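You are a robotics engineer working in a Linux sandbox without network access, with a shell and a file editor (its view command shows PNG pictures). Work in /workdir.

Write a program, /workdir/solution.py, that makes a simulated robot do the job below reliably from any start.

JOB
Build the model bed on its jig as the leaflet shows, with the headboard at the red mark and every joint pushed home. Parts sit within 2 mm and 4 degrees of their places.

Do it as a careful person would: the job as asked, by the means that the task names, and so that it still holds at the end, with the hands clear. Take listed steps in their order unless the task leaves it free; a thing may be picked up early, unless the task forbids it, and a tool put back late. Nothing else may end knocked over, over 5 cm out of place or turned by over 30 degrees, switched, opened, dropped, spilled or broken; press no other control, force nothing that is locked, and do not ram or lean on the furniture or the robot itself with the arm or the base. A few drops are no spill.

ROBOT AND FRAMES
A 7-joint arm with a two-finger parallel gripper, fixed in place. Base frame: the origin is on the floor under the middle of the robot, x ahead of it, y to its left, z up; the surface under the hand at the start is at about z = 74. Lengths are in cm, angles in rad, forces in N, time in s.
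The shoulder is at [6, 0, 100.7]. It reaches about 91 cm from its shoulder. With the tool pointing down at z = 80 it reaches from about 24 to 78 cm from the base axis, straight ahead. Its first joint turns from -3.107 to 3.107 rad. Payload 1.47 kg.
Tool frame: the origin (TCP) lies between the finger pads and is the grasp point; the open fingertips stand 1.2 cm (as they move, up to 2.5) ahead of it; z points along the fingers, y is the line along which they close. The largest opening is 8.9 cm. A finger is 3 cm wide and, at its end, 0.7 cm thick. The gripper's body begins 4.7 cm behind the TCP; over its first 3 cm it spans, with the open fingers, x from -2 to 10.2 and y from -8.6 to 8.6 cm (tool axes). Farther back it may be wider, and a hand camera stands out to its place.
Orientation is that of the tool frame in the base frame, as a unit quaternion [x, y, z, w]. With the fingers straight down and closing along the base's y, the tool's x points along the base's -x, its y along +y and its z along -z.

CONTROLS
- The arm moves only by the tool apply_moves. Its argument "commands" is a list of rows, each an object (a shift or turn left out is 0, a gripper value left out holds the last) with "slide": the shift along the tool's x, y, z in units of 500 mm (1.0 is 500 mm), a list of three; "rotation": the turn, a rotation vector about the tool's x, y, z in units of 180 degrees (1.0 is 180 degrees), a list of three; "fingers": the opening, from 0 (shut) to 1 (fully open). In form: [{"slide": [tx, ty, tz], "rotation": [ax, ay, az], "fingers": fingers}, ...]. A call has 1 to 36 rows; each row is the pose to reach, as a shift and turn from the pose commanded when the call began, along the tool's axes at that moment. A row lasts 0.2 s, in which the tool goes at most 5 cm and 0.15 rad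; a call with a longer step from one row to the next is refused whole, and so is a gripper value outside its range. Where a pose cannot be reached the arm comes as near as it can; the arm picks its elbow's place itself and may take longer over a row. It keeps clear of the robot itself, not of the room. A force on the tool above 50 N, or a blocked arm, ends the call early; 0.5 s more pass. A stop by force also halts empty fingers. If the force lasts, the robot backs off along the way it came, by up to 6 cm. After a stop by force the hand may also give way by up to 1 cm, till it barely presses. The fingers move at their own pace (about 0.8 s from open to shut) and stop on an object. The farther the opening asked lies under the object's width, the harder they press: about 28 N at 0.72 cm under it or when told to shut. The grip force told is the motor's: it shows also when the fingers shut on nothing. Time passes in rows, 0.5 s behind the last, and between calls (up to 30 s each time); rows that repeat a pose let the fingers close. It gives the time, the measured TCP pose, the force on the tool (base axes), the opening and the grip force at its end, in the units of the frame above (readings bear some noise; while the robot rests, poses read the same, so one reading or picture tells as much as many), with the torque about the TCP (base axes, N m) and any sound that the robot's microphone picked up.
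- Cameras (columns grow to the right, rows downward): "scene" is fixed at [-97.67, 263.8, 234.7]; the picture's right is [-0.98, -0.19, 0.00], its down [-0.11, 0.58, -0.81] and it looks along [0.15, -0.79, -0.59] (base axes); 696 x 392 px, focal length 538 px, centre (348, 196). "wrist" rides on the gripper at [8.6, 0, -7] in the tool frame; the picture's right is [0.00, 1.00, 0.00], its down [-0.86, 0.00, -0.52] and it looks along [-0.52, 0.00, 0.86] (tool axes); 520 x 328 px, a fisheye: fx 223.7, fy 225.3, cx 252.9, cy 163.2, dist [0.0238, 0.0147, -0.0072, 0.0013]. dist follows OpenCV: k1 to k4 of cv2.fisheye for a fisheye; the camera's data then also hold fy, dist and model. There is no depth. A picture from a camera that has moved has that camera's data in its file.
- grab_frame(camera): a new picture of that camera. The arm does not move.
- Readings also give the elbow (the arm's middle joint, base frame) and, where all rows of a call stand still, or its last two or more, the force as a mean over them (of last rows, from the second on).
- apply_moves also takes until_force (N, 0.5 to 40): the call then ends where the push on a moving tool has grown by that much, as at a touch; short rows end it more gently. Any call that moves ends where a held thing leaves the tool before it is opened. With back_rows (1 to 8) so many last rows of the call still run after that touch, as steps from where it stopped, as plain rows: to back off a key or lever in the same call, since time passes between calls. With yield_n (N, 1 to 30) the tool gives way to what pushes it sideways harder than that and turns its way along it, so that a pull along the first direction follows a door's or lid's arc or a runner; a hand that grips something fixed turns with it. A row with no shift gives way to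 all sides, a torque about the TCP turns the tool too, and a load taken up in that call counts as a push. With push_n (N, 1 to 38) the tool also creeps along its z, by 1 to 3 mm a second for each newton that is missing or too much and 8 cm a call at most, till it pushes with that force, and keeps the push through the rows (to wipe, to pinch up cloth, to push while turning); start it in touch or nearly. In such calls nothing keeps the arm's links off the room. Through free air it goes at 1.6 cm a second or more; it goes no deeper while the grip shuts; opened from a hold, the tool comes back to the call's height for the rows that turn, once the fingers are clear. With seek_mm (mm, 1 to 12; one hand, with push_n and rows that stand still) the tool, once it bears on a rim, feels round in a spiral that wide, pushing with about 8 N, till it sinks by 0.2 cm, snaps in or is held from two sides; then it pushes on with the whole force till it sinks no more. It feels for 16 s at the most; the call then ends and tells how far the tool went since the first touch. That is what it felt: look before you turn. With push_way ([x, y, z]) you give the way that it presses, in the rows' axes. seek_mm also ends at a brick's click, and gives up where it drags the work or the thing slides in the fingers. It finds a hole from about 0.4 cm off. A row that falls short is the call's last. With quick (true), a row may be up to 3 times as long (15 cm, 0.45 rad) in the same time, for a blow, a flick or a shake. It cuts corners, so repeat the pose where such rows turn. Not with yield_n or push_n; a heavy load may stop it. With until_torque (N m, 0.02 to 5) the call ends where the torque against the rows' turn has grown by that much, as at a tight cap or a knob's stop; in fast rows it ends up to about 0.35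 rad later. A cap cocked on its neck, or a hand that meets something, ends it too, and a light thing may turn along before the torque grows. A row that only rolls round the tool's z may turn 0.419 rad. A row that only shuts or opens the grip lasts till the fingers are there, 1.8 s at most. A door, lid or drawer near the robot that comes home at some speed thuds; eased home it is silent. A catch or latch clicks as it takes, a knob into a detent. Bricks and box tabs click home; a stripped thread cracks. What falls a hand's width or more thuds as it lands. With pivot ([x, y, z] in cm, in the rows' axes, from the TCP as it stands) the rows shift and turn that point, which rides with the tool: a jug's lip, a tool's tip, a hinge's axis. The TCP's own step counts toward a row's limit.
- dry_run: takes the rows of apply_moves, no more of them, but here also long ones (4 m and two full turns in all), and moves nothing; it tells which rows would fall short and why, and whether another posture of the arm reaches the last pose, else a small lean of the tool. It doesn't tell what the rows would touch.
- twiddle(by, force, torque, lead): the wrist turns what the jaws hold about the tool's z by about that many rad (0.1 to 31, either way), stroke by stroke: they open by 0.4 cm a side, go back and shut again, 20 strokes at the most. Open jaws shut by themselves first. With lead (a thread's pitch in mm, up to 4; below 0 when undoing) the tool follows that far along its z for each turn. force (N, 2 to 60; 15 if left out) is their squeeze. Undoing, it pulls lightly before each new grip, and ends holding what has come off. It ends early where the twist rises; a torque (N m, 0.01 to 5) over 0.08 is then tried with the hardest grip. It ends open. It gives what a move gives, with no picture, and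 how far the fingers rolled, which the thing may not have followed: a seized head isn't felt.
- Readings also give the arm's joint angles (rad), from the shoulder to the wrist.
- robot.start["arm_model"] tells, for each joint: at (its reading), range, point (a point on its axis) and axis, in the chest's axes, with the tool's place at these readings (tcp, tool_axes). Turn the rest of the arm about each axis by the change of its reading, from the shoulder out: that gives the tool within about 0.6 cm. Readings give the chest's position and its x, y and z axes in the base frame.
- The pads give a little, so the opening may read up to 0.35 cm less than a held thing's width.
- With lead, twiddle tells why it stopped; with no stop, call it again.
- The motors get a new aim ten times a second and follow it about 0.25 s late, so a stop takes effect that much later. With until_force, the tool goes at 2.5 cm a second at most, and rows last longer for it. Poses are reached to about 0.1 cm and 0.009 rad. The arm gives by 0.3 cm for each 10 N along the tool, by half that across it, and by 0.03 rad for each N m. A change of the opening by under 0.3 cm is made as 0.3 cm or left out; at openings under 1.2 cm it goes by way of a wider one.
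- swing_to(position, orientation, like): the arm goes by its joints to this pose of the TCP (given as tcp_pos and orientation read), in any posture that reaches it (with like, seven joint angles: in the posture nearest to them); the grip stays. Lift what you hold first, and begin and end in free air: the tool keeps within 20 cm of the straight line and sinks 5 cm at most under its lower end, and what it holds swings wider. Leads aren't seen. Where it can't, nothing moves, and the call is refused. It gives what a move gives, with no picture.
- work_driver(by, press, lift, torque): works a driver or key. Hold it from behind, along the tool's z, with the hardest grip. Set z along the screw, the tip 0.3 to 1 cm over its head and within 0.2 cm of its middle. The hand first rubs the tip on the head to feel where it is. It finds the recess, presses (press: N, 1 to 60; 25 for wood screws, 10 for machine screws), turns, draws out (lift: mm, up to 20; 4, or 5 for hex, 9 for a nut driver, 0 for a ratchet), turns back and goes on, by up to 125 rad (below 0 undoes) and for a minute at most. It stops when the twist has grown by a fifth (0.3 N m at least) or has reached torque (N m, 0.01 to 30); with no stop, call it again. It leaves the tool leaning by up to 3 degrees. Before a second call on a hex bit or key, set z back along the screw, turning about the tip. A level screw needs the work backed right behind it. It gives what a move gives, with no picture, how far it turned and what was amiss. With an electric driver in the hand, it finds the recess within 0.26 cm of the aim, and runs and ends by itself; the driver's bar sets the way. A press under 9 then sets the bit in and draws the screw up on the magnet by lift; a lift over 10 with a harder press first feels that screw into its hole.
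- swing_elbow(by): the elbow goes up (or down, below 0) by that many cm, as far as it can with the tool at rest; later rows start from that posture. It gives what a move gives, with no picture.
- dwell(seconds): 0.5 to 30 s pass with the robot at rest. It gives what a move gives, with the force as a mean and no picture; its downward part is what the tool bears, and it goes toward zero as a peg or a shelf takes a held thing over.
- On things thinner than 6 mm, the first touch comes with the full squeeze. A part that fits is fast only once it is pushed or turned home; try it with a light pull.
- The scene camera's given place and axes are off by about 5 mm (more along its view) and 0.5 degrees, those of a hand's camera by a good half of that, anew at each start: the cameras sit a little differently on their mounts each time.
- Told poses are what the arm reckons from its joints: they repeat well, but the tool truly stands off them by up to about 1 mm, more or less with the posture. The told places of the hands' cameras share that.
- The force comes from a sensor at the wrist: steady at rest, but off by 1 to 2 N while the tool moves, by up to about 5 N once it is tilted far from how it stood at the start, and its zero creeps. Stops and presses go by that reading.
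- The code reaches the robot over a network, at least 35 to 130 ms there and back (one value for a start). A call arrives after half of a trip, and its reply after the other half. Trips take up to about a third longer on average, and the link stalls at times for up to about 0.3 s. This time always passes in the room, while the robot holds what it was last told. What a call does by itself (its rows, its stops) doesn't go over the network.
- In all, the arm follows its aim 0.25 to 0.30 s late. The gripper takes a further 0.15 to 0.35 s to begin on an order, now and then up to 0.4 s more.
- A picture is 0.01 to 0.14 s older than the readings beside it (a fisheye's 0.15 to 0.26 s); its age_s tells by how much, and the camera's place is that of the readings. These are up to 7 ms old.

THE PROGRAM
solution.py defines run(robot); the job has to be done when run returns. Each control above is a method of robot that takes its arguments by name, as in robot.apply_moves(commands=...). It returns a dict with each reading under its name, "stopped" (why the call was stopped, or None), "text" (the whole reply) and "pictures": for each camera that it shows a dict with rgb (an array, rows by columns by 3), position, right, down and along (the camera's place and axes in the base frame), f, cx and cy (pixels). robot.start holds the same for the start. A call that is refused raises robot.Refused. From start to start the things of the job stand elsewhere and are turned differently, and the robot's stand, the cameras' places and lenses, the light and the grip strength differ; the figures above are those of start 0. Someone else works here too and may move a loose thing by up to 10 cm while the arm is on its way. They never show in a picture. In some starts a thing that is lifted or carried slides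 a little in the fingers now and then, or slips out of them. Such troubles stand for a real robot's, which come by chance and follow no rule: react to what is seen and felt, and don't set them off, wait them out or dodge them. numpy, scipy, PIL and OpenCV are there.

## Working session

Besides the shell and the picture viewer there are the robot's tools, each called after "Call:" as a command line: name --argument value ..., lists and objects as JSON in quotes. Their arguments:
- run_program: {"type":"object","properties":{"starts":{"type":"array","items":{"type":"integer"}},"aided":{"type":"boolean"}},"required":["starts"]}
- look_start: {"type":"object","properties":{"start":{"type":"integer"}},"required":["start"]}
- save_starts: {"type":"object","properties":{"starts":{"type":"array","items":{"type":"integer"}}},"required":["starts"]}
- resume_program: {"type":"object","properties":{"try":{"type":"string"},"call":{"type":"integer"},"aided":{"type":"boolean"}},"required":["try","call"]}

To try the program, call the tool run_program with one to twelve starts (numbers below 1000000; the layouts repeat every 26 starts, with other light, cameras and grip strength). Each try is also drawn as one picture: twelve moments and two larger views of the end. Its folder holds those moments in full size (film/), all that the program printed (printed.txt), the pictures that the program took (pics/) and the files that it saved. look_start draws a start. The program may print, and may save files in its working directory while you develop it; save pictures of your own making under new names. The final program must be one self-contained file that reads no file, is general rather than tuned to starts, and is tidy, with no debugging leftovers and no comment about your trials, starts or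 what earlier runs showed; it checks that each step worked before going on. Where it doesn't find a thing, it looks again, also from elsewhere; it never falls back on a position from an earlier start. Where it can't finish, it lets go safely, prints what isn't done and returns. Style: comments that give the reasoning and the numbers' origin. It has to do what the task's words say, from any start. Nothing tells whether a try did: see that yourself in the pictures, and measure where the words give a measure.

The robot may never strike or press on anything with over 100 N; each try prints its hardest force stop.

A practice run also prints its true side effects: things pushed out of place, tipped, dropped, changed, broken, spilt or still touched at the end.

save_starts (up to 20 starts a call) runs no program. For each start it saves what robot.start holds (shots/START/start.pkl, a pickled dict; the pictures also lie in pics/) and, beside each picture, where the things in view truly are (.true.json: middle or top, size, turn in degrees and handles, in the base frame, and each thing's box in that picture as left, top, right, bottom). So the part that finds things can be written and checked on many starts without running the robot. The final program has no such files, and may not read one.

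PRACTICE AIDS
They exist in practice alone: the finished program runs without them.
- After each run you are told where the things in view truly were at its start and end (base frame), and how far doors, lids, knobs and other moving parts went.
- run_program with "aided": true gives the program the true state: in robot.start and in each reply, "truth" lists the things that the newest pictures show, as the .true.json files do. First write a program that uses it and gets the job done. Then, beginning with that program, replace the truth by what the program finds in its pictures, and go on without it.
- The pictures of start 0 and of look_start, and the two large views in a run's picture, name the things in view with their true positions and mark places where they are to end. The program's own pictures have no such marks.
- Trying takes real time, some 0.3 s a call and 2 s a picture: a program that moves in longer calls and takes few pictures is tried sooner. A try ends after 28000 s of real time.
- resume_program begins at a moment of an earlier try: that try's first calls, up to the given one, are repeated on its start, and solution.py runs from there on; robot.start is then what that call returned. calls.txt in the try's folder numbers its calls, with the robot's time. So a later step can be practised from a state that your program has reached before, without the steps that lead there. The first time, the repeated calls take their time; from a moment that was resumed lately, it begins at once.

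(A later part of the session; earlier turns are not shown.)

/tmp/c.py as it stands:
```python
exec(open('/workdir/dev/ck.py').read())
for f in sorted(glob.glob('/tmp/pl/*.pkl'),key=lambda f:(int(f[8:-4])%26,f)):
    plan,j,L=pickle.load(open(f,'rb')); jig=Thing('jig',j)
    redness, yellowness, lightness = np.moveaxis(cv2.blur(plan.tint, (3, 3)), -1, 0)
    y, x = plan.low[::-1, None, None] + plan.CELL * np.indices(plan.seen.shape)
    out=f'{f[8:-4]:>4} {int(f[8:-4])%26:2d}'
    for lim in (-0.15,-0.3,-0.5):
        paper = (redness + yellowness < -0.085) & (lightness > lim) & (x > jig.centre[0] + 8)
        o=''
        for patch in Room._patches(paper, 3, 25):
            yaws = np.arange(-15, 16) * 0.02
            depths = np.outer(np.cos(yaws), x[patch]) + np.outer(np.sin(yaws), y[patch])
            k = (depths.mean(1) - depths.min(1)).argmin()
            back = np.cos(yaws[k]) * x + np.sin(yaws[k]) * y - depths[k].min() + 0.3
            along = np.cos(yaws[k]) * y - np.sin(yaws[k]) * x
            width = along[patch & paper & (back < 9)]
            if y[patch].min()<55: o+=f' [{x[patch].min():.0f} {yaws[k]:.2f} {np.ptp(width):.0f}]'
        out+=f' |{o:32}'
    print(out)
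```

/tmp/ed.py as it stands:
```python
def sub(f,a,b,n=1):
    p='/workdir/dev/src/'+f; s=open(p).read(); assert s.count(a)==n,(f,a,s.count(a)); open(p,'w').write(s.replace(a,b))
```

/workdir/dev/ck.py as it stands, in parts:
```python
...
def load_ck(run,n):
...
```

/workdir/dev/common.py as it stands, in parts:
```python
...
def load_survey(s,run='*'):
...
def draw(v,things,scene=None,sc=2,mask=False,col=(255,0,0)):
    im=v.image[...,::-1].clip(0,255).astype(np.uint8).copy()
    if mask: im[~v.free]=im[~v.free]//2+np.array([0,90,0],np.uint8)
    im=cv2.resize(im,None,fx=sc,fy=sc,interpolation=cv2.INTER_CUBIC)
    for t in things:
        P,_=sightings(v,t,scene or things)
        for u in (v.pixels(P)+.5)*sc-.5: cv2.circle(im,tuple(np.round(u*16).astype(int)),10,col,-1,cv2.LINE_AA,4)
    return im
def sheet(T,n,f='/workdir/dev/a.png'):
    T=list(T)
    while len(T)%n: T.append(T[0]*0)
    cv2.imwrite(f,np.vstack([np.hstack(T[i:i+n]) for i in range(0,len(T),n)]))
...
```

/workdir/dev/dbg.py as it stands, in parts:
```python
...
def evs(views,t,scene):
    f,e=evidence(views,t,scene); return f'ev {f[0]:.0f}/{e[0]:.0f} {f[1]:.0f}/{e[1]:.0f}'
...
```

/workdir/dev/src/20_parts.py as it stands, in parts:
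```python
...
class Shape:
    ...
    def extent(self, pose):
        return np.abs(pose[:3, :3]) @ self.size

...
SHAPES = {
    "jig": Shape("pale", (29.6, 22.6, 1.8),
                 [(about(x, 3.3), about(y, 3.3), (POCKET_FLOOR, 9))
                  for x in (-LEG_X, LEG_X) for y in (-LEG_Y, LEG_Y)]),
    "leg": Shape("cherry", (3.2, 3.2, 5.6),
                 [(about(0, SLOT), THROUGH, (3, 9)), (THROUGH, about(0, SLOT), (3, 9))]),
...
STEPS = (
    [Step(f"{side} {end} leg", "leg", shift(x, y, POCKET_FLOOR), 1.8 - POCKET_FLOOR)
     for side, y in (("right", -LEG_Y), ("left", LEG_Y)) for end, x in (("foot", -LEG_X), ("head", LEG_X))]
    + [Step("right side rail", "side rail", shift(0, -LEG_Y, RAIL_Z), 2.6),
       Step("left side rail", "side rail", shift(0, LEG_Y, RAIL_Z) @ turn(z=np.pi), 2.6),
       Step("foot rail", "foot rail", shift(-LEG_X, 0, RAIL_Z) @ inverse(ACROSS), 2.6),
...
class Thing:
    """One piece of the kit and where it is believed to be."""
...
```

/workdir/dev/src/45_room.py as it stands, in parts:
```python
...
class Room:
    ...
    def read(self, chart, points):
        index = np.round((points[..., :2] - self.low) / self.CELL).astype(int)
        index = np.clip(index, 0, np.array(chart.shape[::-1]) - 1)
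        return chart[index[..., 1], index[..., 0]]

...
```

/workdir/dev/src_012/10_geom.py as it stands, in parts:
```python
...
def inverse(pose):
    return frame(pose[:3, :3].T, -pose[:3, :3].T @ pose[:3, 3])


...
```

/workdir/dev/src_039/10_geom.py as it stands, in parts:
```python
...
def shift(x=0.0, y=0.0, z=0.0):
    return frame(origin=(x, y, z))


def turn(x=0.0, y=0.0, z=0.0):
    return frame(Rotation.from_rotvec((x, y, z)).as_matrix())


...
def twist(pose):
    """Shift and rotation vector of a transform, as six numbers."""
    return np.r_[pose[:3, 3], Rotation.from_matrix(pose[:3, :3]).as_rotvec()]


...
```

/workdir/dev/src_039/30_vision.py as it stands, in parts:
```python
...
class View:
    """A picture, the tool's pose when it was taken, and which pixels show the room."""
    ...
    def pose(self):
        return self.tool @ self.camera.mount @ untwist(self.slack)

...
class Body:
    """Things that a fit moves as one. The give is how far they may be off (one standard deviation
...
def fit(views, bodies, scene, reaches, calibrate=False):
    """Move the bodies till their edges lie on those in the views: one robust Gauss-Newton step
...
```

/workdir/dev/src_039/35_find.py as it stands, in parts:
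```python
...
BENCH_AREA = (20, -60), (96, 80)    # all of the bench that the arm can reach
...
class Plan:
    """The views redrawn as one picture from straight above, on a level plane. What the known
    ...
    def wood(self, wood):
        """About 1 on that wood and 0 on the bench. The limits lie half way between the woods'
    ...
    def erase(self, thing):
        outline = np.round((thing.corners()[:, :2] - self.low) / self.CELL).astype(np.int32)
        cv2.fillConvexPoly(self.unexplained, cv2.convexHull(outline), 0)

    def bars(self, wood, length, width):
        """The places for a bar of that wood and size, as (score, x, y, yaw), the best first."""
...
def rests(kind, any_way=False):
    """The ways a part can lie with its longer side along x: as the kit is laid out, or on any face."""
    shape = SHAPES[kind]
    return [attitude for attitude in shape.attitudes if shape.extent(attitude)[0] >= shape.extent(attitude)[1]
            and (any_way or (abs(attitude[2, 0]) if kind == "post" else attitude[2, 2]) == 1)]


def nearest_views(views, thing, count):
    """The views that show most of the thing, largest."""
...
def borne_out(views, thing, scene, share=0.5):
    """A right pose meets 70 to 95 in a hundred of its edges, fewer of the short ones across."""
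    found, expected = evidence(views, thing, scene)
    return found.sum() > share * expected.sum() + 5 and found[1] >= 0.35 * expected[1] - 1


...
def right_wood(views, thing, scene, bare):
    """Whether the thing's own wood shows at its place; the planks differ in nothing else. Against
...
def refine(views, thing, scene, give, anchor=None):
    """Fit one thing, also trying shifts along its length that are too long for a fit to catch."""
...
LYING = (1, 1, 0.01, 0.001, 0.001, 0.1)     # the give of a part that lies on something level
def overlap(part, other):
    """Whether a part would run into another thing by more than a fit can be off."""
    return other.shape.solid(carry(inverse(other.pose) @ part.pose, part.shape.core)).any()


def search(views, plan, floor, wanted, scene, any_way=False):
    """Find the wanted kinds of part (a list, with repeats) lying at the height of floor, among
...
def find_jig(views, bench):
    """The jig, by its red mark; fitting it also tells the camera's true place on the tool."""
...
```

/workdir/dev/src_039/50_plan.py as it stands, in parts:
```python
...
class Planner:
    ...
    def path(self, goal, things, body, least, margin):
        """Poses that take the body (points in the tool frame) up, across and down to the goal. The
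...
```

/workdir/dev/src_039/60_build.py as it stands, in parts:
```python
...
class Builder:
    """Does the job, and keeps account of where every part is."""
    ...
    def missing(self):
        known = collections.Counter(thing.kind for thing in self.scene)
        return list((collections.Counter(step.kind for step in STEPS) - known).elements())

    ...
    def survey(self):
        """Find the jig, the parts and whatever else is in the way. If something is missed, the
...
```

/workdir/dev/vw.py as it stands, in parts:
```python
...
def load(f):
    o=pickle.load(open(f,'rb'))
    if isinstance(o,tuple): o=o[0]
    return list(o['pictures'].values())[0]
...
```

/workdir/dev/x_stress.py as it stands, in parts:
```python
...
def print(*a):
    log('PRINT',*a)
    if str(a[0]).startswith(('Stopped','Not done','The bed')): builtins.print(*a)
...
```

```bash
cd /workdir; sed -i 's/for lim in (-0.15,-0.3,-0.5)/for lim in (-0.07,-0.06,-0.05)/; s/paper = (redness + yellowness < -0.085) & (lightness > lim)/paper = (redness + yellowness < lim) \& (lightness > -0.2)/' /tmp/c.py; python3 /tmp/c.py
```

```text
   0  0 | [78 -0.12 47]                   | [78 -0.12 47]                   | [78 -0.12 49]                  
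  52  0 | [78 -0.12 47]                   | [78 -0.12 49]                   | [78 -0.12 56]                  
   1  1 | [76 -0.14 43]                   | [76 -0.14 46]                   | [76 -0.14 48]                  
 105  1 | [76 -0.14 44]                   | [76 -0.14 46]                   | [76 -0.14 48]                  
  27  1 | [76 -0.14 48]                   | [76 -0.14 49]                   | [76 0.00 93]                   
  79  1 | [76 -0.14 47]                   | [76 -0.14 49]                   | [76 0.00 93]                   
 106  2 | [81 0.04 43]                    | [81 0.04 43]                    | [81 0.04 44]                   
   2  2 | [81 0.04 43]                    | [81 0.04 43]                    | [81 0.04 49]                   
  54  2 | [81 0.04 43]                    | [81 0.04 45]                    | [81 0.04 48]                   
  80  2 | [81 0.02 42]                    | [81 0.02 43]                    | [81 0.04 43]                   
 107  3 | [79 -0.16 49]                   | [79 -0.16 50]                   | [79 -0.16 49]                  
   3  3 | [79 -0.16 50]                   | [79 -0.02 81]                   | [72 0.16 68]                   
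  55  3 | [79 -0.16 50]                   | [79 -0.16 50]                   | [79 -0.16 50]                  
 108  4 | [69 -0.14 47]                   | [69 -0.14 48]                   | [69 -0.14 49]                  
   4  4 | [69 -0.14 48]                   | [69 -0.14 48]                   | [69 -0.14 48]                  
  56  4 | [69 -0.14 48]                   | [69 -0.14 49]                   | [69 -0.14 53]                  
 109  5 | [87 -0.10 46]                   | [87 -0.10 46]                   | [87 -0.10 48]                  
  31  5 | [87 -0.10 46]                   | [87 -0.10 46]                   | [87 -0.10 48]                  
   5  5 | [87 -0.10 46]                   | [87 -0.10 46]                   | [87 -0.10 46]                  
  83  5 | [87 -0.10 46]                   | [87 -0.10 47]                   | [87 -0.10 48]                  
 110  6 | [72 -0.08 44]                   | [72 -0.08 44]                   | [72 -0.08 45]                  
  58  6 | [72 -0.08 44]                   | [72 -0.06 44]                   | [72 -0.08 56]                  
   6  6 | [72 -0.08 44]                   | [72 -0.08 44]                   | [72 -0.08 44]                  
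 111  7 | [78 0.22 46]                    | [78 0.22 46]                    | [78 0.22 46]                   
  59  7 | [78 0.22 47]                    | [78 0.22 47]                    | [78 0.22 47]                   
   7  7 | [78 0.22 46]                    | [78 0.22 47]                    | [78 0.22 47]                   
  85  7 | [78 0.22 47]                    | [78 0.22 48]                    | [78 0.18 70]                   
 112  8 | [81 -0.04 47] [82 0.00 25]      | [81 -0.02 48] [82 0.00 25]      | [81 -0.02 48] [82 0.00 25]     
  60  8 | [81 -0.04 43] [83 0.00 25]      | [81 -0.04 47] [82 0.00 25]      | [81 -0.04 48] [82 0.00 25]     
   8  8 | [81 -0.02 47] [82 0.00 25]      | [81 -0.02 49] [82 0.00 26]      | [81 -0.02 51] [82 0.00 26]     
 113  9 | [77 0.06 45] [77 0.00 28]       | [77 0.06 46] [77 0.00 28]       | [77 0.06 54] [77 0.00 28]      
  61  9 | [77 0.06 45] [77 0.00 28]       | [77 0.06 52] [77 0.00 28]       | [77 0.06 58] [77 0.00 35]      
   9  9 | [77 0.06 45] [77 0.00 28]       | [77 0.06 53] [77 0.00 28]       | [77 0.00 96]                   
  10 10 | [71 -0.14 47]                   | [71 -0.12 49]                   | [70 0.02 77]                   
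 114 10 | [70 -0.14 47]                   | [70 -0.14 47]                   | [70 -0.02 76]                  
  36 10 | [71 -0.12 56]                   | [69 0.02 78]                    | [66 0.10 77]                   
  88 10 | [70 -0.14 46]                   | [70 -0.14 51]                   | [69 0.02 78]                   
  11 11 | [70 0.08 42]                    | [70 0.08 43]                    | [70 0.08 48]                   
 115 11 | [70 0.08 42]                    | [70 0.08 43]                    | [69 0.10 47]                   
  63 11 | [70 0.08 42]                    | [70 0.08 42]                    | [70 0.08 42]                   
  12 12 | [80 0.16 44]                    | [80 0.16 45]                    | [80 0.16 46]                   
  64 12 | [80 0.16 44]                    | [80 0.16 45]                    | [80 0.16 46]                   
  13 13 | [74 0.10 43]                    | [74 0.10 44]                    | [74 0.10 47]                   
  91 13 | [74 0.10 43]                    | [74 0.10 47]                    | [74 0.00 85]                   
  14 14 | [75 0.20 45] [90 0.00 10]       | [75 0.18 47]                    | [74 0.18 57]                   
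  92 14 | [75 0.20 43] [90 0.00 10]       | [74 0.20 45]                    | [74 0.20 48]                   
  15 15 | [93 0.06 8] [68 0.12 42]        | [92 0.12 10] [68 0.12 46]       | [91 0.24 11] [68 0.12 52]      
  41 15 | [92 0.24 10] [68 0.12 47]       | [91 0.30 10] [68 -0.08 95]      | [62 0.18 74]                   
  93 15 | [93 -0.16 7] [68 0.12 46]       | [92 0.20 10] [68 0.12 47]       | [91 0.30 11] [68 0.12 52]      
  16 16 | [83 -0.12 49]                   | [82 -0.12 49]                   | [82 -0.12 50]                  
  68 16 | [82 -0.12 49]                   | [82 -0.12 50]                   | [82 0.00 82]                   
  17 17 | [72 0.24 44]                    | [72 0.24 45]                    | [72 0.22 67]                   
  43 17 | [72 0.22 44]                    | [72 0.22 44]                    | [72 0.22 46]                   
  95 17 | [72 0.22 43]                    | [72 0.22 43]                    | [72 0.22 44]                   
  18 18 | [74 0.08 43]                    | [74 0.08 43]                    | [74 0.06 43]                   
  44 18 | [74 0.08 43]                    | [74 0.08 43]                    | [74 0.08 44]                   
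  96 18 | [74 0.08 43]                    | [74 0.08 43]                    | [74 0.08 43]                   
  19 19 | [70 0.04 45]                    | [70 0.04 45] [72 0.24 44]       | [70 0.04 45] [69 -0.06 43]     
  71 19 | [71 0.02 45]                    | [71 0.04 45]                    | [71 0.02 45]                   
  97 19 | [71 0.02 44]                    | [71 0.02 45]                    | [71 0.02 45]                   
```

```bash
cd /workdir; sed -i 's/for lim in (-0.07,-0.06,-0.05)/for lim in (-0.08,-0.075)/' /tmp/c.py; python3 /tmp/c.py | awk '{printf "%s\n",$0}' | grep -E "^ *(108|4|56|36|41|3|27|9|61|19|93) "; cat dev/t_sv2.py; grep -n "FOUND" runs/039_start113/log.txt | head
```

```text
  27  1 | [76 -0.14 45]                   | [76 -0.14 45]                  
   3  3 | [79 -0.16 50]                   | [79 -0.16 50]                  
 108  4 | [69 -0.14 47]                   | [69 -0.14 47]                  
   4  4 | [71 -0.14 38]                   | [69 -0.14 48]                  
  56  4 | [69 -0.14 48]                   | [69 -0.14 48]                  
  61  9 | [77 0.06 45] [77 0.00 28]       | [77 0.06 45] [77 0.00 28]      
   9  9 | [77 0.06 45] [77 0.00 28]       | [77 0.06 45] [77 0.00 28]      
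  36 10 | [71 -0.12 47]                   | [71 -0.12 49]                  
  41 15 | [68 0.12 47]                    | [92 0.22 9] [68 0.12 47]       
  93 15 | [68 0.12 44]                    | [68 0.12 45]                   
  19 19 | [91 -0.30 10] [71 0.04 44]      | [91 -0.30 10] [70 0.04 44]     
exec(open('/workdir/dev/ck.py').read())
for d in sorted(glob.glob('/workdir/runs/'+sys.argv[1]))[int(sys.argv[2])::2]:
    run,s=os.path.basename(d).split('_start'); cam,V=load_survey(s,run); V=V[:17]; final=cam.mount.copy(); cam.mount=cam.told.copy()
    jig=find_jig(V,74)
    fit(V,[Body([jig],(1,1,.5,.001,.001,.1))],[jig],(12,10,8,6,5,4,3,3,2),calibrate=True)
    bench=jig.pose[2,3]; F=search(V,Plan(V,*BENCH_AREA,bench+.9),bench,[q.kind for q in STEPS],[jig])
    E=[(lambda f,e:(f.sum()/e.sum(),f[1]/e[1]))(*evidence(nearest_views(V,f,6),f,F+[jig])) for f in F]; E=np.array(E)
    print(run,s,len(F),'told',twist(inverse(final)@cam.told)[:3],'first',twist(inverse(final)@cam.mount),'min ev',E.min(0),F[E[:,0].argmin()].kind,'slack',np.abs([v.slack for v in V]).max(0)[:3].max().round(2),flush=True)
    P=Plan(V,*BENCH_AREA,bench+.9); W=collections.defaultdict(list)
    for t in F:
        shape=t.shape; core=lattice(shape.low+.3,shape.high-.3,.8); core=carry(t.pose,core[shape.solid(core)])
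        seen=[tints(v.colours(v.pixels(core[None])))[0,v.visible(core,[o for o in F if o is not t])] for v in nearest_views(V,t,6)]
        r,y,l=np.median(np.vstack(seen),0)-P.bare; W[shape.wood].append((r,r+y))
    c=pickle.load(open(sorted(glob.glob(d+'/c0*.pkl'))[0],'rb')); L=[Thing(*q) for q in c['loose']]
    print('    ',{k:(np.min(w,0).round(2).tolist(),np.max(w,0).round(2).tolist()) for k,w in W.items()},[(t.kind,t.centre) for t in F if not any(o.kind==t.kind and np.linalg.norm(o.centre-t.centre)<.5 for o in L)])
173:  FOUND flat beam 74.0 False [ 59.193 -18.124  74.685] [ 0. -0.  1.] ev 657/889 26/36 True
221:  FOUND flat post 74.0 False [36.038 38.889 74.997] [1. 0. 0.] ev 554/789 125/170 True
```

```bash
cd /workdir; cat > /tmp/e.py <<'E'
exec(open('/tmp/ed.py').read())
sub('45_room.py','redness + yellowness < -0.085','redness + yellowness < -0.075')
E
python3 /tmp/e.py; cat > /tmp/d.py <<'E'
exec(open('/workdir/dev/ck.py').read())
I=[]
for s,kind,at in ((113,'beam',(59.2,-18.1)),(97,'cherry plank',(74,28.4))):
    cam,V=load_survey(s,'039'); V=V[:17]
    run=f'039_start{s}'; b=load_ck(run,int(sorted(glob.glob(f'runs/{run}/c0*.pkl'))[0][-8:-4]))
    bench=b.room.bench; P=Plan(V,*BENCH_AREA,bench+.9)
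    for t in b.scene: P.erase(t)
    sh=SHAPES[kind]
    I.append(cv2.cvtColor((P.wood(sh.wood)*200*(.4+.6*P.unexplained)).astype(np.uint8)[::-1],cv2.COLOR_GRAY2BGR))
    for att in rests(kind):
        l,w,h=sh.extent(att)
        for sc,x,y,yaw in P.bars(sh.wood,l,w)[:6]:
            t=Thing(kind,shift(x,y,bench+h/2)@turn(z=yaw)@att); near=nearest_views(V,t,6); around=[t]+b.scene
            fit(near,[Body([t],LYING)],around,(6,5,4,3,2,2))
            print(s,f'{sc:.2f} {x:.1f} {y:.1f} {yaw:.2f}',t.centre,evs(near,t,around),borne_out(near,t,around),right_wood(near,t,around,P.bare),[o.kind for o in b.scene if overlap(t,o)])
            refine(near,t,around,LYING); print('     refined',t.centre,evs(near,t,around),borne_out(near,t,around))
sheet(I,2)
E
python3 /tmp/d.py
```

```text
113 0.52 59.0 73.4 0.00 [58.873 73.236 74.68 ] ev 168/646 8/29 False True []
     refined [60.265 73.234 74.678] ev 167/617 6/26 False
113 0.49 34.2 -1.2 1.60 [33.904 -1.172 74.681] ev 367/1076 7/58 False True []
     refined [33.9   -2.473 74.68 ] ev 359/1048 7/60 False
113 0.47 30.2 1.4 1.56 [30.252  1.396 74.681] ev 197/1191 17/65 False False []
     refined [30.315  0.08  74.682] ev 188/1146 11/65 False
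113 0.46 91.2 2.2 1.17 [91.149  2.477 74.681] ev 161/737 17/61 False False []
     refined [91.489  3.793 74.682] ev 174/714 17/62 False
113 0.46 31.8 17.2 1.82 [31.766 17.245 74.681] ev 201/1127 12/63 False False []
     refined [32.065 16.041 74.68 ] ev 208/1125 12/65 False
113 0.46 95.4 15.2 1.56 [95.369 14.719 74.681] ev 125/544 13/39 False False []
     refined [95.345 13.591 74.682] ev 128/538 12/42 False
97 0.50 65.2 28.6 0.00 [65.18  28.413 74.904] ev 366/828 51/188 False True ['leg']
     refined [66.614 28.311 74.904] ev 413/852 62/202 False
97 0.47 75.4 28.2 0.00 [75.375 28.318 74.907] ev 618/1116 93/306 False True []
     refined [73.997 28.319 74.906] ev 737/1115 153/298 True
97 0.44 74.2 28.4 3.11 [74.035 28.324 74.907] ev 736/1117 153/299 True True []
     refined [74.008 28.31  74.913] ev 742/1117 156/298 True
97 0.44 73.0 28.6 0.00 [72.929 28.378 74.906] ev 576/1047 90/272 False True []
     refined [73.988 28.311 74.92 ] ev 671/1051 145/277 True
97 0.39 73.4 68.8 0.97 [73.392 68.836 74.907] ev 57/277 33/153 False False []
     refined [74.275 70.169 74.907] ev 50/228 21/143 False
97 0.38 79.6 77.2 0.92 [79.777 77.96  74.907] ev 34/83 15/54 False False []
     refined [80.21  78.573 74.907] ev 32/79 15/51 False
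```

View /workdir/dev/a.png

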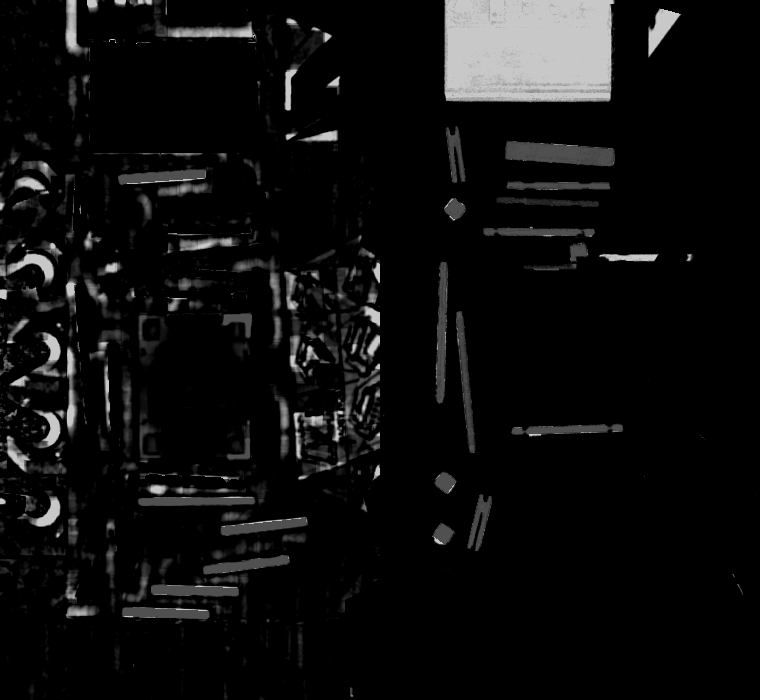

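```bash
cd /workdir; sed -i "s/for s,kind,at in .*/for s,kind,at in ((113,'post',(36,38.9)),):/; s/    bench=b.room.bench; P=/    print(b.missing()); bench=b.room.bench; P=/" /tmp/d.py; cat >> /tmp/d.py <<'E'
t=Thing('post',np.eye(4))
c=load_ck('039_start113',int(sorted(glob.glob('runs/039_start113/c0*.pkl'))[40][-8:-4]))
for t in c.loose:
    if t.kind=='post': 
        near=nearest_views(V,t,6); print(t.centre,evs(near,t,b.scene+[t]),[evs([v],t,b.scene+[t]) for v in near],right_wood(near,t,b.scene+[t],P.bare))
E
python3 /tmp/d.py; sed -n 205,224p runs/039_start113/log.txt | cut -c1-170
```

```text
['post']
113 0.67 83.0 63.2 0.54 [82.666 62.991 74.996] ev 23/137 16/71 False True []
     refined [83.242 63.355 74.996] ev 32/137 11/66 False
113 0.66 36.0 38.6 1.52 [36.025 38.822 74.993] ev 537/895 87/179 True True []
     refined [36.025 38.85  74.988] ev 537/896 88/179 True
113 0.60 83.8 68.2 0.71 [83.731 68.245 74.996] ev 16/101 16/48 False True []
     refined [84.932 69.365 74.996] ev 16/85 11/41 False
113 0.53 85.4 67.0 1.25 [85.196 66.543 74.996] ev 19/130 4/33 False True []
     refined [85.521 67.659 74.996] ev 17/123 4/34 False
113 0.52 80.8 63.6 1.16 [80.763 63.657 74.996] ev 36/189 5/35 False True []
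     refined [81.32  65.034 74.996] ev 31/171 6/33 False
113 0.42 86.6 69.4 1.52 [86.612 68.942 74.996] ev 12/85 5/47 False True []
     refined [86.669 68.123 74.996] ev 14/84 8/48 False
113 0.67 83.0 63.2 0.54 [82.696 63.041 74.996] ev 18/137 15/71 False True []
     refined [83.395 63.467 74.996] ev 29/137 12/67 False
113 0.66 36.0 38.6 1.52 [36.026 38.865 74.992] ev 649/901 126/178 True True []
     refined [36.023 38.869 74.984] ev 650/901 125/178 True
113 0.60 83.8 68.2 0.71 [83.888 68.404 74.996] ev 21/101 14/47 False True []
     refined [84.488 69.036 74.996] ev 21/94 13/43 False
113 0.53 85.4 67.0 1.25 [85.395 67.025 74.996] ev 17/135 3/25 False True []
     refined [85.635 67.827 74.996] ev 18/134 2/22 False
113 0.52 80.8 63.6 1.16 [80.769 63.658 74.996] ev 39/190 8/43 False True []
     refined [81.358 64.929 74.996] ev 28/172 7/35 False
113 0.42 86.6 69.4 1.52 [86.478 69.262 74.996] ev 12/93 6/47 False True []
     refined [86.359 67.983 74.996] ev 15/95 8/47 False
   edge [69.548  6.095 76.411] post [69.16   0.731 75.251] 0.59 ev 408/649 15/63 False ['jig'] -5.27
  measure head rail 3 [ 0.024 -0.013 -0.012] 0.006 ev 412/551 139/210
  measure foot rail 5 [-0.005 -0.011  0.046] 0.006 ev 583/777 57/81
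 find again [ 58.577 -14.855  83.34 ] ['post']
   [v51 call 275]
  SWING [ 34.63 -27.46  93.3 ] [ 58.331 -40.21   92.284] [-0.099 -0.499 -0.712  2.606 -0.314  0.667 -0.208]
   [v52 call 279]
   [v53 call 281]
   [v54 call 283]
   [v55 call 285]
   [v56 call 287]
   [v57 call 289]
   [v58 call 291]
   [v59 call 293]
   [v60 call 295]
   [v61 call 297]
  FOUND flat post 74.0 False [36.038 38.889 74.997] [1. 0. 0.] ev 554/789 125/170 True
  measure head rail 5 [ 0.02  -0.043  0.023] 0.005 ev 687/931 197/322
  measure foot rail 5 [-0.004 -0.011  0.045] 0.006 ev 583/777 57/81
 find again [ 58.577 -14.855  83.34 ] []
```

View /workdir/dev/a.png

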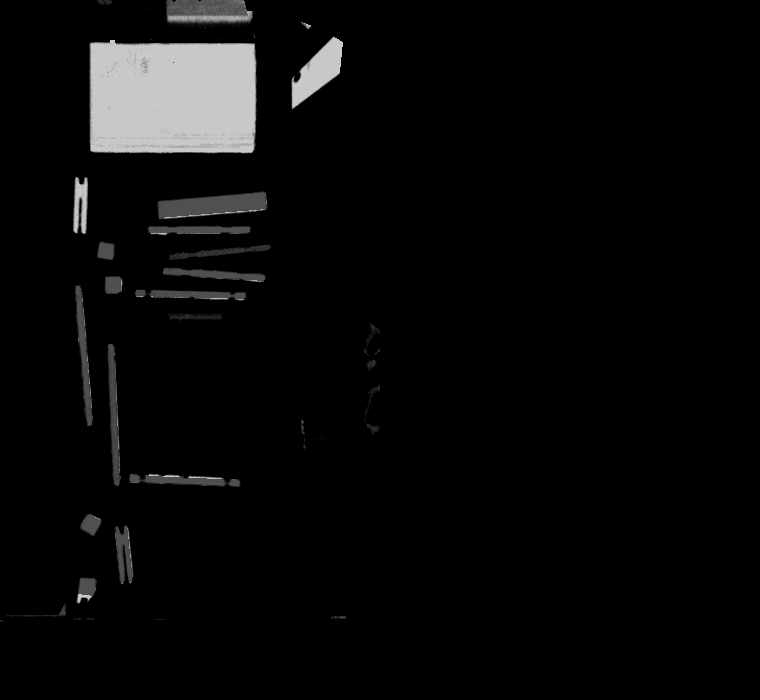

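```bash
cd /workdir; cat > /tmp/d.py <<'E'
exec(open('/workdir/dev/ck.py').read())
s=113; cam,V=load_survey(s,'039'); V=V[:17]; final=cam.mount.copy(); cam.mount=cam.told.copy()
jig=find_jig(V,74)
fit(V,[Body([jig],(1,1,.5,.001,.001,.1))],[jig],(12,10,8,6,5,4,3,3,2),calibrate=True)
print(twist(inverse(final)@cam.mount),jig.centre)
bench=jig.pose[2,3]; P=Plan(V,*BENCH_AREA,bench+.9); F=search(V,P,bench,[q.kind for q in STEPS],[jig])
for f in F: print(f.kind,f.centre,f.pose[2,:3].round(1),evs(nearest_views(V,f,6),f,F+[jig]))
sh=SHAPES['post']
for att in rests('post'):
    l,w,h=sh.extent(att)
    for sc,x,y,yaw in P.bars(sh.wood,l,w)[:3]:
        t=Thing('post',shift(x,y,bench+h/2)@turn(z=yaw)@att); near=nearest_views(V,t,6); around=[t]+F+[jig]
        fit(near,[Body([t],LYING)],around,(6,5,4,3,2,2))
        print(s,f'{sc:.2f} {x:.1f} {y:.1f} {yaw:.2f}',t.centre,evs(near,t,around),borne_out(near,t,around),right_wood(near,t,around,P.bare),[o.kind for o in F if overlap(t,o)])
sheet([draw(V[0],F),draw(V[3],F)],1)
E
python3 /tmp/d.py; grep -n "leg" runs/039_start113/log.txt | head -20 | cut -c1-200
```

```text
[ 0.011  0.082 -0.074  0.001 -0.     0.   ] [58.733  2.484 74.996]
side rail [42.566 -2.99  75.396] [ 0. -0.  1.] ev 1152/1583 333/433
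side rail [36.608  8.83  75.401] [0. 0. 1.] ev 1104/1611 290/381
head rail [57.94  21.009 75.4  ] [-0. -0.  1.] ev 1074/1323 225/351
dark plank [63.793 29.413 75.302] [-0. -0.  1.] ev 988/1159 139/266
cherry plank [62.654 24.977 75.296] [-0. -0.  1.] ev 929/1110 157/273
cherry plank [59.735 33.976 75.297] [0. 0. 1.] ev 912/1114 126/273
foot rail [ 56.78  -16.323  75.404] [ 0. -0.  1.] ev 850/1089 143/214
cap [62.169 38.884 74.798] [-0. -0.  1.] ev 826/1019 68/103
beam [ 59.16  -20.399  74.793] [0. 0. 1.] ev 840/992 39/54
post [35.995 38.889 75.089] [1. 0. 0.] ev 689/900 134/177
slat [ 72.612 -25.453  74.605] [-0. -0.  1.] ev 702/795 50/72
slat [52.269 44.505 74.584] [0. 0. 1.] ev 705/818 43/63
slat [ 58.847 -38.263  74.597] [-0. -0.  1.] ev 625/754 46/65
post [ 44.62  -30.935  75.101] [ 1. -0. -0.] ev 546/741 144/198
leg [42.435 23.001 76.896] [0. 0. 1.] ev 428/663 265/344
slat [ 52.981 -42.776  74.598] [ 0. -0.  1.] ev 556/640 39/60
slat [ 69.044 -33.152  74.599] [-0. -0.  1.] ev 534/699 39/57
leg [41.026 29.695 76.893] [-0. -0.  1.] ev 367/567 243/344
leg [ 38.027 -25.045  76.898] [0. 0. 1.] ev 324/484 233/308
leg [ 37.27  -37.425  76.896] [ 0. -0.  1.] ev 226/350 155/213
113 0.69 83.0 63.2 0.54 [82.671 63.007 75.096] ev 27/150 13/69 False True []
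113 0.58 83.8 68.2 0.71 [83.718 68.119 75.096] ev 19/110 12/47 False True []
113 0.53 85.2 66.8 1.25 [85.051 66.404 75.096] ev 18/136 5/27 False True []
113 0.69 83.0 63.2 0.54 [82.643 63.003 75.096] ev 21/137 16/73 False True []
113 0.58 83.8 68.2 0.71 [83.881 68.441 75.096] ev 21/101 14/46 False True []
113 0.53 85.2 66.8 1.25 [85.226 66.819 75.096] ev 15/140 3/28 False True []
6:right foot leg 161.2
8:  see leg True ev 120/152 34/43
10: pick leg cost 0.1 tilt 0.00 roll -0.00 moved [ 0.07  -0.02  -0.006] None w 3.2 27.6 [-0.039  0.037  0.007]
23:  measure leg 1 [-0.007  0.001 -0.109] 0.011 ev 114/151 25/33
24:right head leg 217.7
26:  see leg True ev 116/154 33/43
28: pick leg cost 0.1 tilt 0.00 roll -0.00 moved [-0.052 -0.059  0.001] None w 3.2 28.0 [-0.043  0.039 -0.073]
41:  measure leg 1 [-0.013  0.003 -0.075] 0.010 ev 116/152 26/33
42:left foot leg 243.9
44:  see leg True ev 117/153 29/43
46: pick leg cost 0.1 tilt 0.00 roll 0.00 moved [-0.114  0.009  0.019] None w 3.2 27.8 [-0.033 -0.066 -0.064]
59:  measure leg 1 [-0.007 -0.031 -0.057] 0.011 ev 109/150 29/33
60:left head leg 270.6
62:  see leg True ev 116/154 33/43
64: pick leg cost 0.1 tilt 0.00 roll -0.00 moved [-0.003  0.03  -0.007] None w 3.2 28.0 [-0.001  0.053 -0.016]
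79:  measure leg 1 [-0.049 -0.004 -0.147] 0.017 ev 116/152 26/33
176:   edge [52.792  9.418 78.869] post [51.698 11.109 79.795] 0.34 ev 52/157 29/80 True ['leg', 'side rail', 'head rail'] -4.19
182:   edge [52.148  6.802 76.081] post [51.124  8.439 77.019] 0.38 ev 133/331 14/50 False ['jig', 'leg', 'side rail'] -6.07
195:   edge [60.368 13.257 76.095] post [61.45  14.047 77.376] 0.66 ev 330/472 12/44 False ['leg', 'side rail', 'head rail'] -4.62
```

View /workdir/dev/a.png

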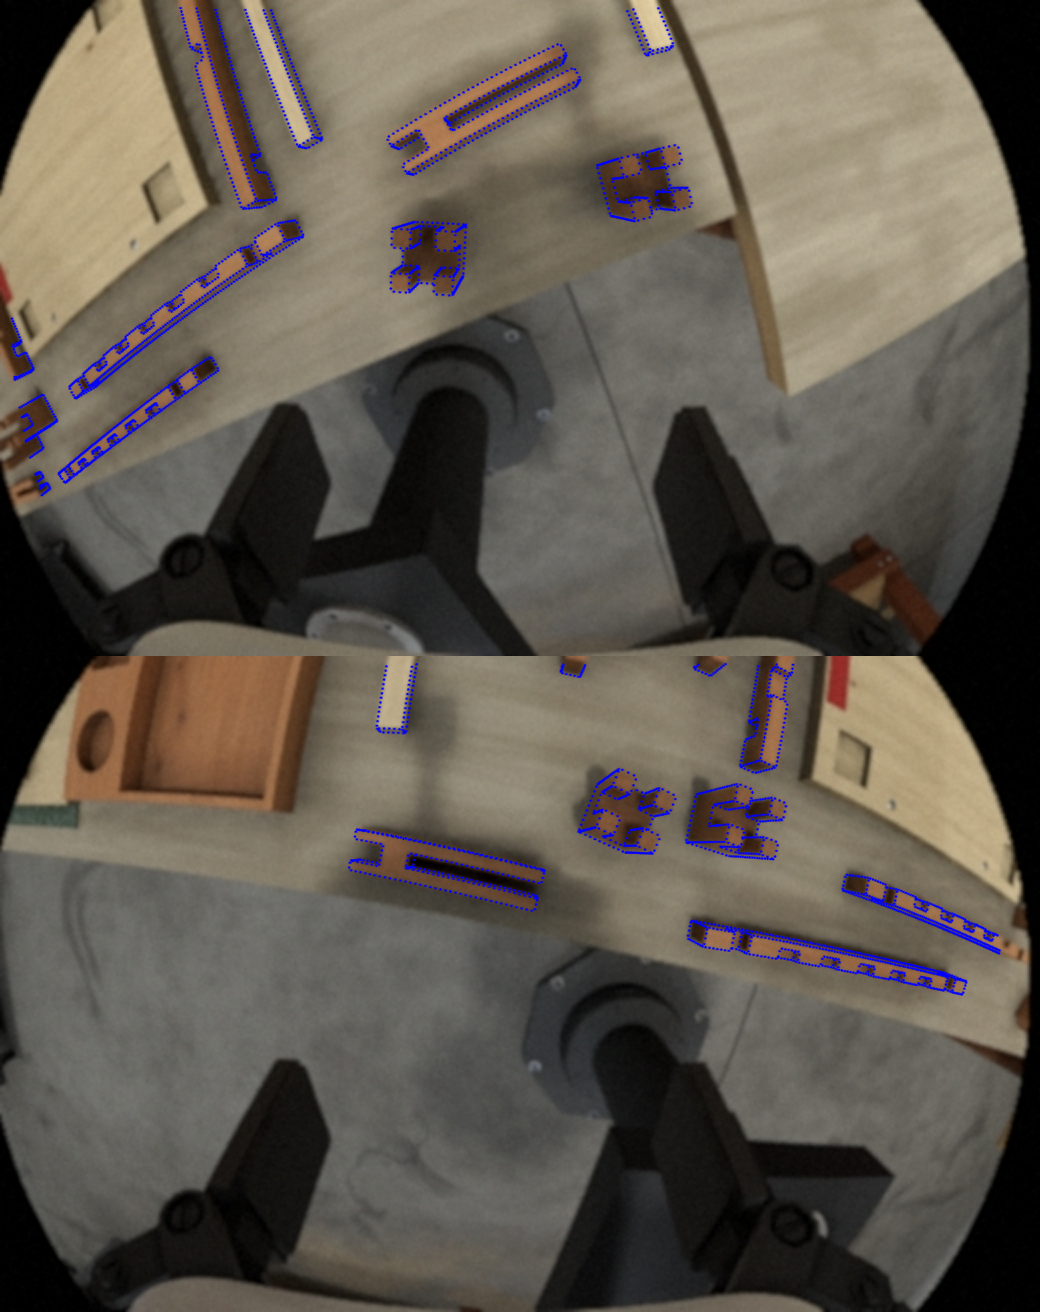

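```bash
cd /workdir; cat dev/src/30_vision.py; cat dev/dbg.py; ls runs/039_start113/pics | head -8; head -5 runs/039_start113/log.txt
```

```text
# ----------------------------------------------------------------------------------------------
# Seeing: the wrist camera, and fitting the parts' edges to its pictures
# ----------------------------------------------------------------------------------------------

FULL_OPENING = 8.88


def tip_reach(opening):
    """How far the fingertips stand ahead of the TCP: they swing on 5.5 cm links, from the given
    1.2 cm when open to the given 2.5 cm when nearly shut."""
    return np.sqrt(5.5 ** 2 - (3.55 - (FULL_OPENING - opening) / 2) ** 2) - 3.0


def finger_boxes(opening):
    """Pad, rib, knuckle and links of both fingers, as (low, high) in the tool frame."""
    tip, inner = tip_reach(opening), opening / 2
    boxes = []
    for half_width, thick, first, last in ((1.5, 0.7, 0, 4), (0.7, 1.2, 1.8, 4), (1.9, 2.2, 4, 7)):
        for side in (-1, 1):
            near, far = sorted((side * inner, side * (inner + thick)))
            boxes.append(((-half_width, near, tip - last), (half_width, far, tip - first)))
    return boxes


class Camera:
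    """The fisheye and its place on the tool."""

    def __init__(self, picture, tool):
        self.focal = np.array([picture["f"], picture["fy"]])
        self.middle = np.array([picture["cx"], picture["cy"]])
        self.bend = np.r_[np.array(picture["dist"])[::-1], 1]
        axes = np.array([picture["right"], picture["down"], picture["along"]]).T
        self.told = inverse(tool) @ frame(Rotation.from_matrix(axes).as_matrix(), picture["position"])
        self.mount = self.told.copy()

    def project(self, local):
        radius = np.hypot(local[..., 0], local[..., 1]) + 1e-9
        angle = np.minimum(np.arctan2(radius, local[..., 2]), 1.6)
        scale = angle * np.polyval(self.bend, angle ** 2) / radius
        return local[..., :2] * scale[..., None] * self.focal + self.middle

    def rays(self, pixels):
        flat = (pixels - self.middle) / self.focal
        angle = radius = np.linalg.norm(flat, axis=-1, keepdims=True) + 1e-9
        for _ in range(8):
            angle = radius / np.polyval(self.bend, angle ** 2)
        return np.concatenate([flat / radius * np.sin(angle), np.cos(angle)], -1)


class View:
    """A picture, the tool's pose when it was taken, and which pixels show the room."""

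    def __init__(self, camera, rgb, tool, opening):
        self.camera, self.tool, self.opening = camera, tool.copy(), opening
        self.image = rgb.astype(np.float32)
        self.slack = np.zeros(6)    # fitted error of the tool's reading, in the camera's axes
        blocked = np.zeros(rgb.shape[:2], np.uint8)
        for low, high in finger_boxes(opening):
            outline = camera.project(carry(inverse(camera.mount), corners(low, high)))
            cv2.fillConvexPoly(blocked, cv2.convexHull(np.round(outline).astype(np.int32)), 1)
        rows, columns = np.indices(blocked.shape)
        # The image circle ends 1.13 focal lengths out; links and housing fill the lowest rows.
        across, down = (columns - camera.middle[0]) / camera.focal[0], (rows - camera.middle[1]) / camera.focal[1]
        blocked[(np.hypot(across, down) > 1.12) | (down > 0.58)] = 1
        blocked[(down > 0.4) & (np.abs(across) > opening / 22) & (np.abs(across) < 0.8)] = 1
        blocked[[0, -1]] = blocked[:, [0, -1]] = 1
        self.free = cv2.dilate(blocked, np.ones((7, 7), np.uint8)) == 0

    @property
    def pose(self):
        return self.tool @ self.camera.mount @ untwist(self.slack)

    def pixels(self, points):
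        return self.camera.project(carry(inverse(self.pose), points))

    def shows(self, pixels, besides=()):
        """Whether the pixels show the room, and something else in it than those things."""
        free = self.free.astype(np.uint8)
        for thing in besides:
            # The fisheye bends long edges, so the outline is drawn piece by piece.
            for outline in self.pixels(carry(thing.pose, thing.shape.pieces)):
                cv2.fillConvexPoly(free, cv2.convexHull(np.round(outline).astype(np.int32)), 0)
        index = np.clip(np.round(pixels).astype(int), 0, np.array(free.shape[::-1]) - 1)
        return free[index[..., 1], index[..., 0]] > 0

    def colours(self, pixels, how=cv2.INTER_LINEAR):
        """The picture at a two-dimensional array of pixels."""
        return cv2.remap(self.image, pixels.astype(np.float32), None, how, borderMode=cv2.BORDER_REPLICATE)

    def visible(self, points, scene):
        seen = self.shows(self.pixels(points))
        eye = self.pose[:3, 3]
        for thing in scene:
            if seen.any():
                seen[seen] = ~thing.hides(points[seen], eye)
        return seen

    def edges(self, points, tangents, reach):
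        """Look across each edge point, up to reach pixels to both sides, for the colour step that
        is most likely it. Gives the pixels found, their distances and how clear the steps are."""
        pixels = self.pixels(points)
        along = self.pixels(points + 0.01 * tangents) - pixels
        end_on = np.linalg.norm(along, axis=1) < 0.025
        along = unit(along)
        across = along[:, ::-1] * (-1, 1)
        offsets = np.arange(-reach - 1, reach + 1.01, 0.5)
        line = pixels[:, None] + offsets[:, None] * across[:, None]
        profile = sum(self.colours(line + k * along[:, None], cv2.INTER_CUBIC) for k in (-1.2, 0, 1.2)) / 3
        # Steps count against the local brightness, so that shadow and exposure do not matter.
        steps = np.linalg.norm(profile[:, 2:] - profile[:, :-2], axis=2)
        steps /= np.linalg.norm(profile.mean(1), axis=1, keepdims=True) + 20
        peak, offsets = steps[:, 1:-1], offsets[2:-2]
        score = ((peak >= steps[:, :-2]) & (peak > steps[:, 2:])) * peak * np.exp(-0.5 * (offsets / reach) ** 2)
        best = np.arange(len(points)), score.argmax(1)
        # The lens blurs light, not pixel values, which draws a step 0.2 pixels to its dark side.
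        light = np.abs(profile) ** 1.7
        light = np.linalg.norm(light[:, 2:] - light[:, :-2], axis=2)
        before, middle, after = (light[best[0], best[1] + k] for k in range(3))
        curvature = np.minimum(before - 2 * middle + after, -1e-9)
        offset = offsets[best[1]] + np.clip(0.25 * (before - after) / curvature, -0.5, 0.5)
        # Wood grain makes steps of about 0.02 per pixel, a good edge 0.1 or more.
        clarity = np.where((score[best] > 0.02) & ~end_on, np.minimum(peak[best] / 0.1, 1), 0)
        return pixels + offset[:, None] * across, offset, clarity


class Body:
    """Things that a fit moves as one. The give is how far they may be off (one standard deviation
    for each of three shifts and three turns) about the anchor, along the anchor's axes."""

    def __init__(self, things, give, anchor=None):
        self.things, self.give = things, np.array(give, float)
        self.anchor = shift(*things[0].centre) if anchor is None else anchor
        self.moved = np.zeros(6)
        self.origins = [thing.pose for thing in things]

    def nudge(self, step):
        self.moved += step
        motion = self.anchor @ untwist(self.moved) @ inverse(self.anchor)
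        for thing, origin in zip(self.things, self.origins):
            thing.pose = motion @ origin


def sightings(view, thing, scene):
    """The thing's edge points that the view should show, and their directions."""
    points = carry(thing.pose, thing.shape.points)
    seen = view.visible(points, scene)
    return points[seen], thing.shape.tangents[seen] @ thing.pose[:3, :3].T


def fit(views, bodies, scene, reaches, calibrate=False):
    """Move the bodies till their edges lie on those in the views: one robust Gauss-Newton step
    for each search reach (pixels). With calibrate, the camera's mount and the errors of the
    tool's readings are fitted too. Returns each body's remaining standard deviations."""
    camera = views[0].camera
    give = [body.give for body in bodies]
    if calibrate:
        # The mount is told to about 3 mm and 0.3 degrees; readings differ by some 0.3 mm.
        give += [(0.4,) * 3 + (0.006,) * 3] + [(0.03,) * 3 + (0.001,) * 3] * len(views)
    stiffness = 1 / np.concatenate(give) ** 2
    mount_index = 6 * len(bodies)
    sighted = {}
    for round_, reach in enumerate(reaches):
        normal, slope = np.diag(stiffness), np.zeros(len(stiffness))
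        for v, view in enumerate(views):
            eye = view.pose
            for b, body in enumerate(bodies):
                for thing in body.things:
                    if round_ % 3 == 0:
                        sighted[v, thing] = view.visible(carry(thing.pose, thing.shape.points), scene)
                    seen = sighted[v, thing]
                    if not seen.any():
                        continue
                    points = carry(thing.pose, thing.shape.points[seen])
                    tangents = thing.shape.tangents[seen] @ thing.pose[:3, :3].T
                    found, _, clarity = view.edges(points, tangents, reach)
                    # The miss, in pixels, of each point from the plane through the found edge.
                    sight = points - eye[:3, 3]
                    plane = unit(np.cross(camera.rays(found) @ eye[:3, :3].T, tangents))
                    plane *= camera.focal[0] / np.linalg.norm(sight, axis=1, keepdims=True)
                    miss = (plane * sight).sum(1)
                    weight = clarity / (1 + (miss / (reach / 4)) ** 2) ** 2
                    axes = body.anchor[:3, :3]
                    rates = [plane @ axes, np.cross(points - body.anchor[:3, 3], plane) @ axes]
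                    index = list(range(6 * b, 6 * b + 6))
                    if calibrate:
                        rates += [-plane @ eye[:3, :3], np.cross(plane, sight) @ eye[:3, :3]] * 2
                        index += [*range(mount_index, mount_index + 6),
                                  *range(mount_index + 6 * v + 6, mount_index + 6 * v + 12)]
                    rates = np.hstack(rates)
                    normal[np.ix_(index, index)] += rates.T @ (rates * weight[:, None])
                    slope[index] += rates.T @ (weight * miss)
        state = [body.moved for body in bodies]
        if calibrate:
            state += [twist(inverse(camera.told) @ camera.mount)] + [view.slack for view in views]
        step = -np.linalg.solve(normal, slope + stiffness * np.concatenate(state)).reshape(-1, 6)
        for body, part in zip(bodies, step):
            body.nudge(part)
        if calibrate:
            camera.mount = camera.mount @ untwist(step[len(bodies)])
            for view, part in zip(views, step[len(bodies) + 1:]):
                view.slack = view.slack + part
    return np.sqrt(np.diag(np.linalg.inv(normal)))[:mount_index].reshape(-1, 6)


import pickle
np.set_printoptions(precision=3,suppress=True,linewidth=200)
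LOG=open('log.txt','w'); NS=[0]; NC=[0]
import builtins
def log(*a): builtins.print(*a,file=LOG,flush=True)
def dump(name,views): pickle.dump([(v.image.astype(np.uint8),v.tool) for v in views],open(name+'.pkl','wb'))
def snap(v,things):
    NS[0]+=1
    pickle.dump((v.image.astype(np.uint8),v.tool,v.camera.mount,v.opening,[(t.kind,t.pose) for t in things]),open(f'v{NS[0]:03d}.pkl','wb'))
    log(f'   [v{NS[0]} call {NC[0]}]')
def checkpoint(b,tag):
    T=lambda t:None if t is None else (t.kind,t.pose)
    pickle.dump(dict(jig=T(b.jig),loose=[T(t) for t in b.loose],built={k.name:T(t) for k,t in b.built.items()},held=T(b.held),hold=b.hold,width=b.width,lost_at=b.lost_at,aim=b.arm.aim,reply={k:v for k,v in b.arm.reply.items() if k not in('pictures','truth')},
      cam=b.camera.__dict__,surveyed=b.surveyed,kin=b.arm.kinematics.__dict__),open(f'c{NC[0]:04d}.pkl','wb'))
    if not hasattr(b,'roomsaved'):
        b.roomsaved=1; np.savez_compressed('room.npz',**b.room.__dict__)
    log(f'   <checkpoint {tag} call {NC[0]}>')
class Counted:
    def __init__(s,r): s.r=r; s.start=r.start; s.Refused=r.Refused
    def __getattr__(s,n):
        def f(**k):
            NC[0]+=1
            return getattr(s.r,n)(**k)
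        return f
def evs(views,t,scene):
    f,e=evidence(views,t,scene); return f'ev {f[0]:.0f}/{e[0]:.0f} {f[1]:.0f}/{e[1]:.0f}'
import time as _time
T0=_time.time(); _look=Builder.look
def look(s):
    if _time.time()-T0>60*130: raise Watchdog()
    return _look(s)
Builder.look=look
class Watchdog(Exception): pass
_run=run
def run(robot):
    try: _run(robot)
    except Watchdog: builtins.print('Stopped: dev watchdog')
000_scene.json
000_scene.png
000_wrist.json
000_wrist.png
005_wrist.json
005_wrist.png
007_wrist.json
007_wrist.png
survey 19
survey 19
survey 19
  side foot rail 47.5
survey [58.771  2.514 73.996 -0.     0.001  1.571] [ 8.207  0.538 -6.583]
```

```bash
cd /workdir; cat > dev/t_sv3.py <<'E'
# replay Builder.survey on the dumped views: t_sv3.py GLOB [PART OF]
exec(open('/workdir/dev/ck.py').read())
ds=sorted(sum((glob.glob('/workdir/runs/'+g) for g in sys.argv[1].split(',')),[]))
if len(sys.argv)>2: ds=ds[int(sys.argv[2])::int(sys.argv[3])]
for d in ds:
    run=os.path.basename(d)
    if not os.path.exists(d+'/survey.pkl'): continue
    D=pickle.load(open(d+'/survey.pkl','rb')); b=load_ck(run,int(sorted(glob.glob(d+'/c0*.pkl'))[0][-8:-4])); L=b.loose; final=b.camera.mount.copy()
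    b.camera.mount=b.camera.told.copy(); it=iter(D); b.loose=[]; out=[]
    def look():
        im,tool=next(it); return View(b.camera,im,tool,8.88)
    b.look=look; b.arm.move=b.arm.swing=lambda *a,**k:None
    log=lambda *a: out.append(a[1]) if a[0]=='survey' and len(a)==2 else None
    t0=time.time()
    try: b.survey()
    except StopIteration: out.append('MORE')
    print(run,out,b.missing(),[(t.kind,t.centre) for t in b.loose if not any(o.kind==t.kind and np.linalg.norm(o.centre-t.centre)<.3 for o in L)],f'{time.time()-t0:.0f}s',flush=True)
E
python3 dev/t_sv3.py 039_start113,039_start97
```

```text
039_start113 [19, 19, 19] ['post'] [] 57s
039_start97 [19, 19, 19] ['cherry plank'] [] 69s
```

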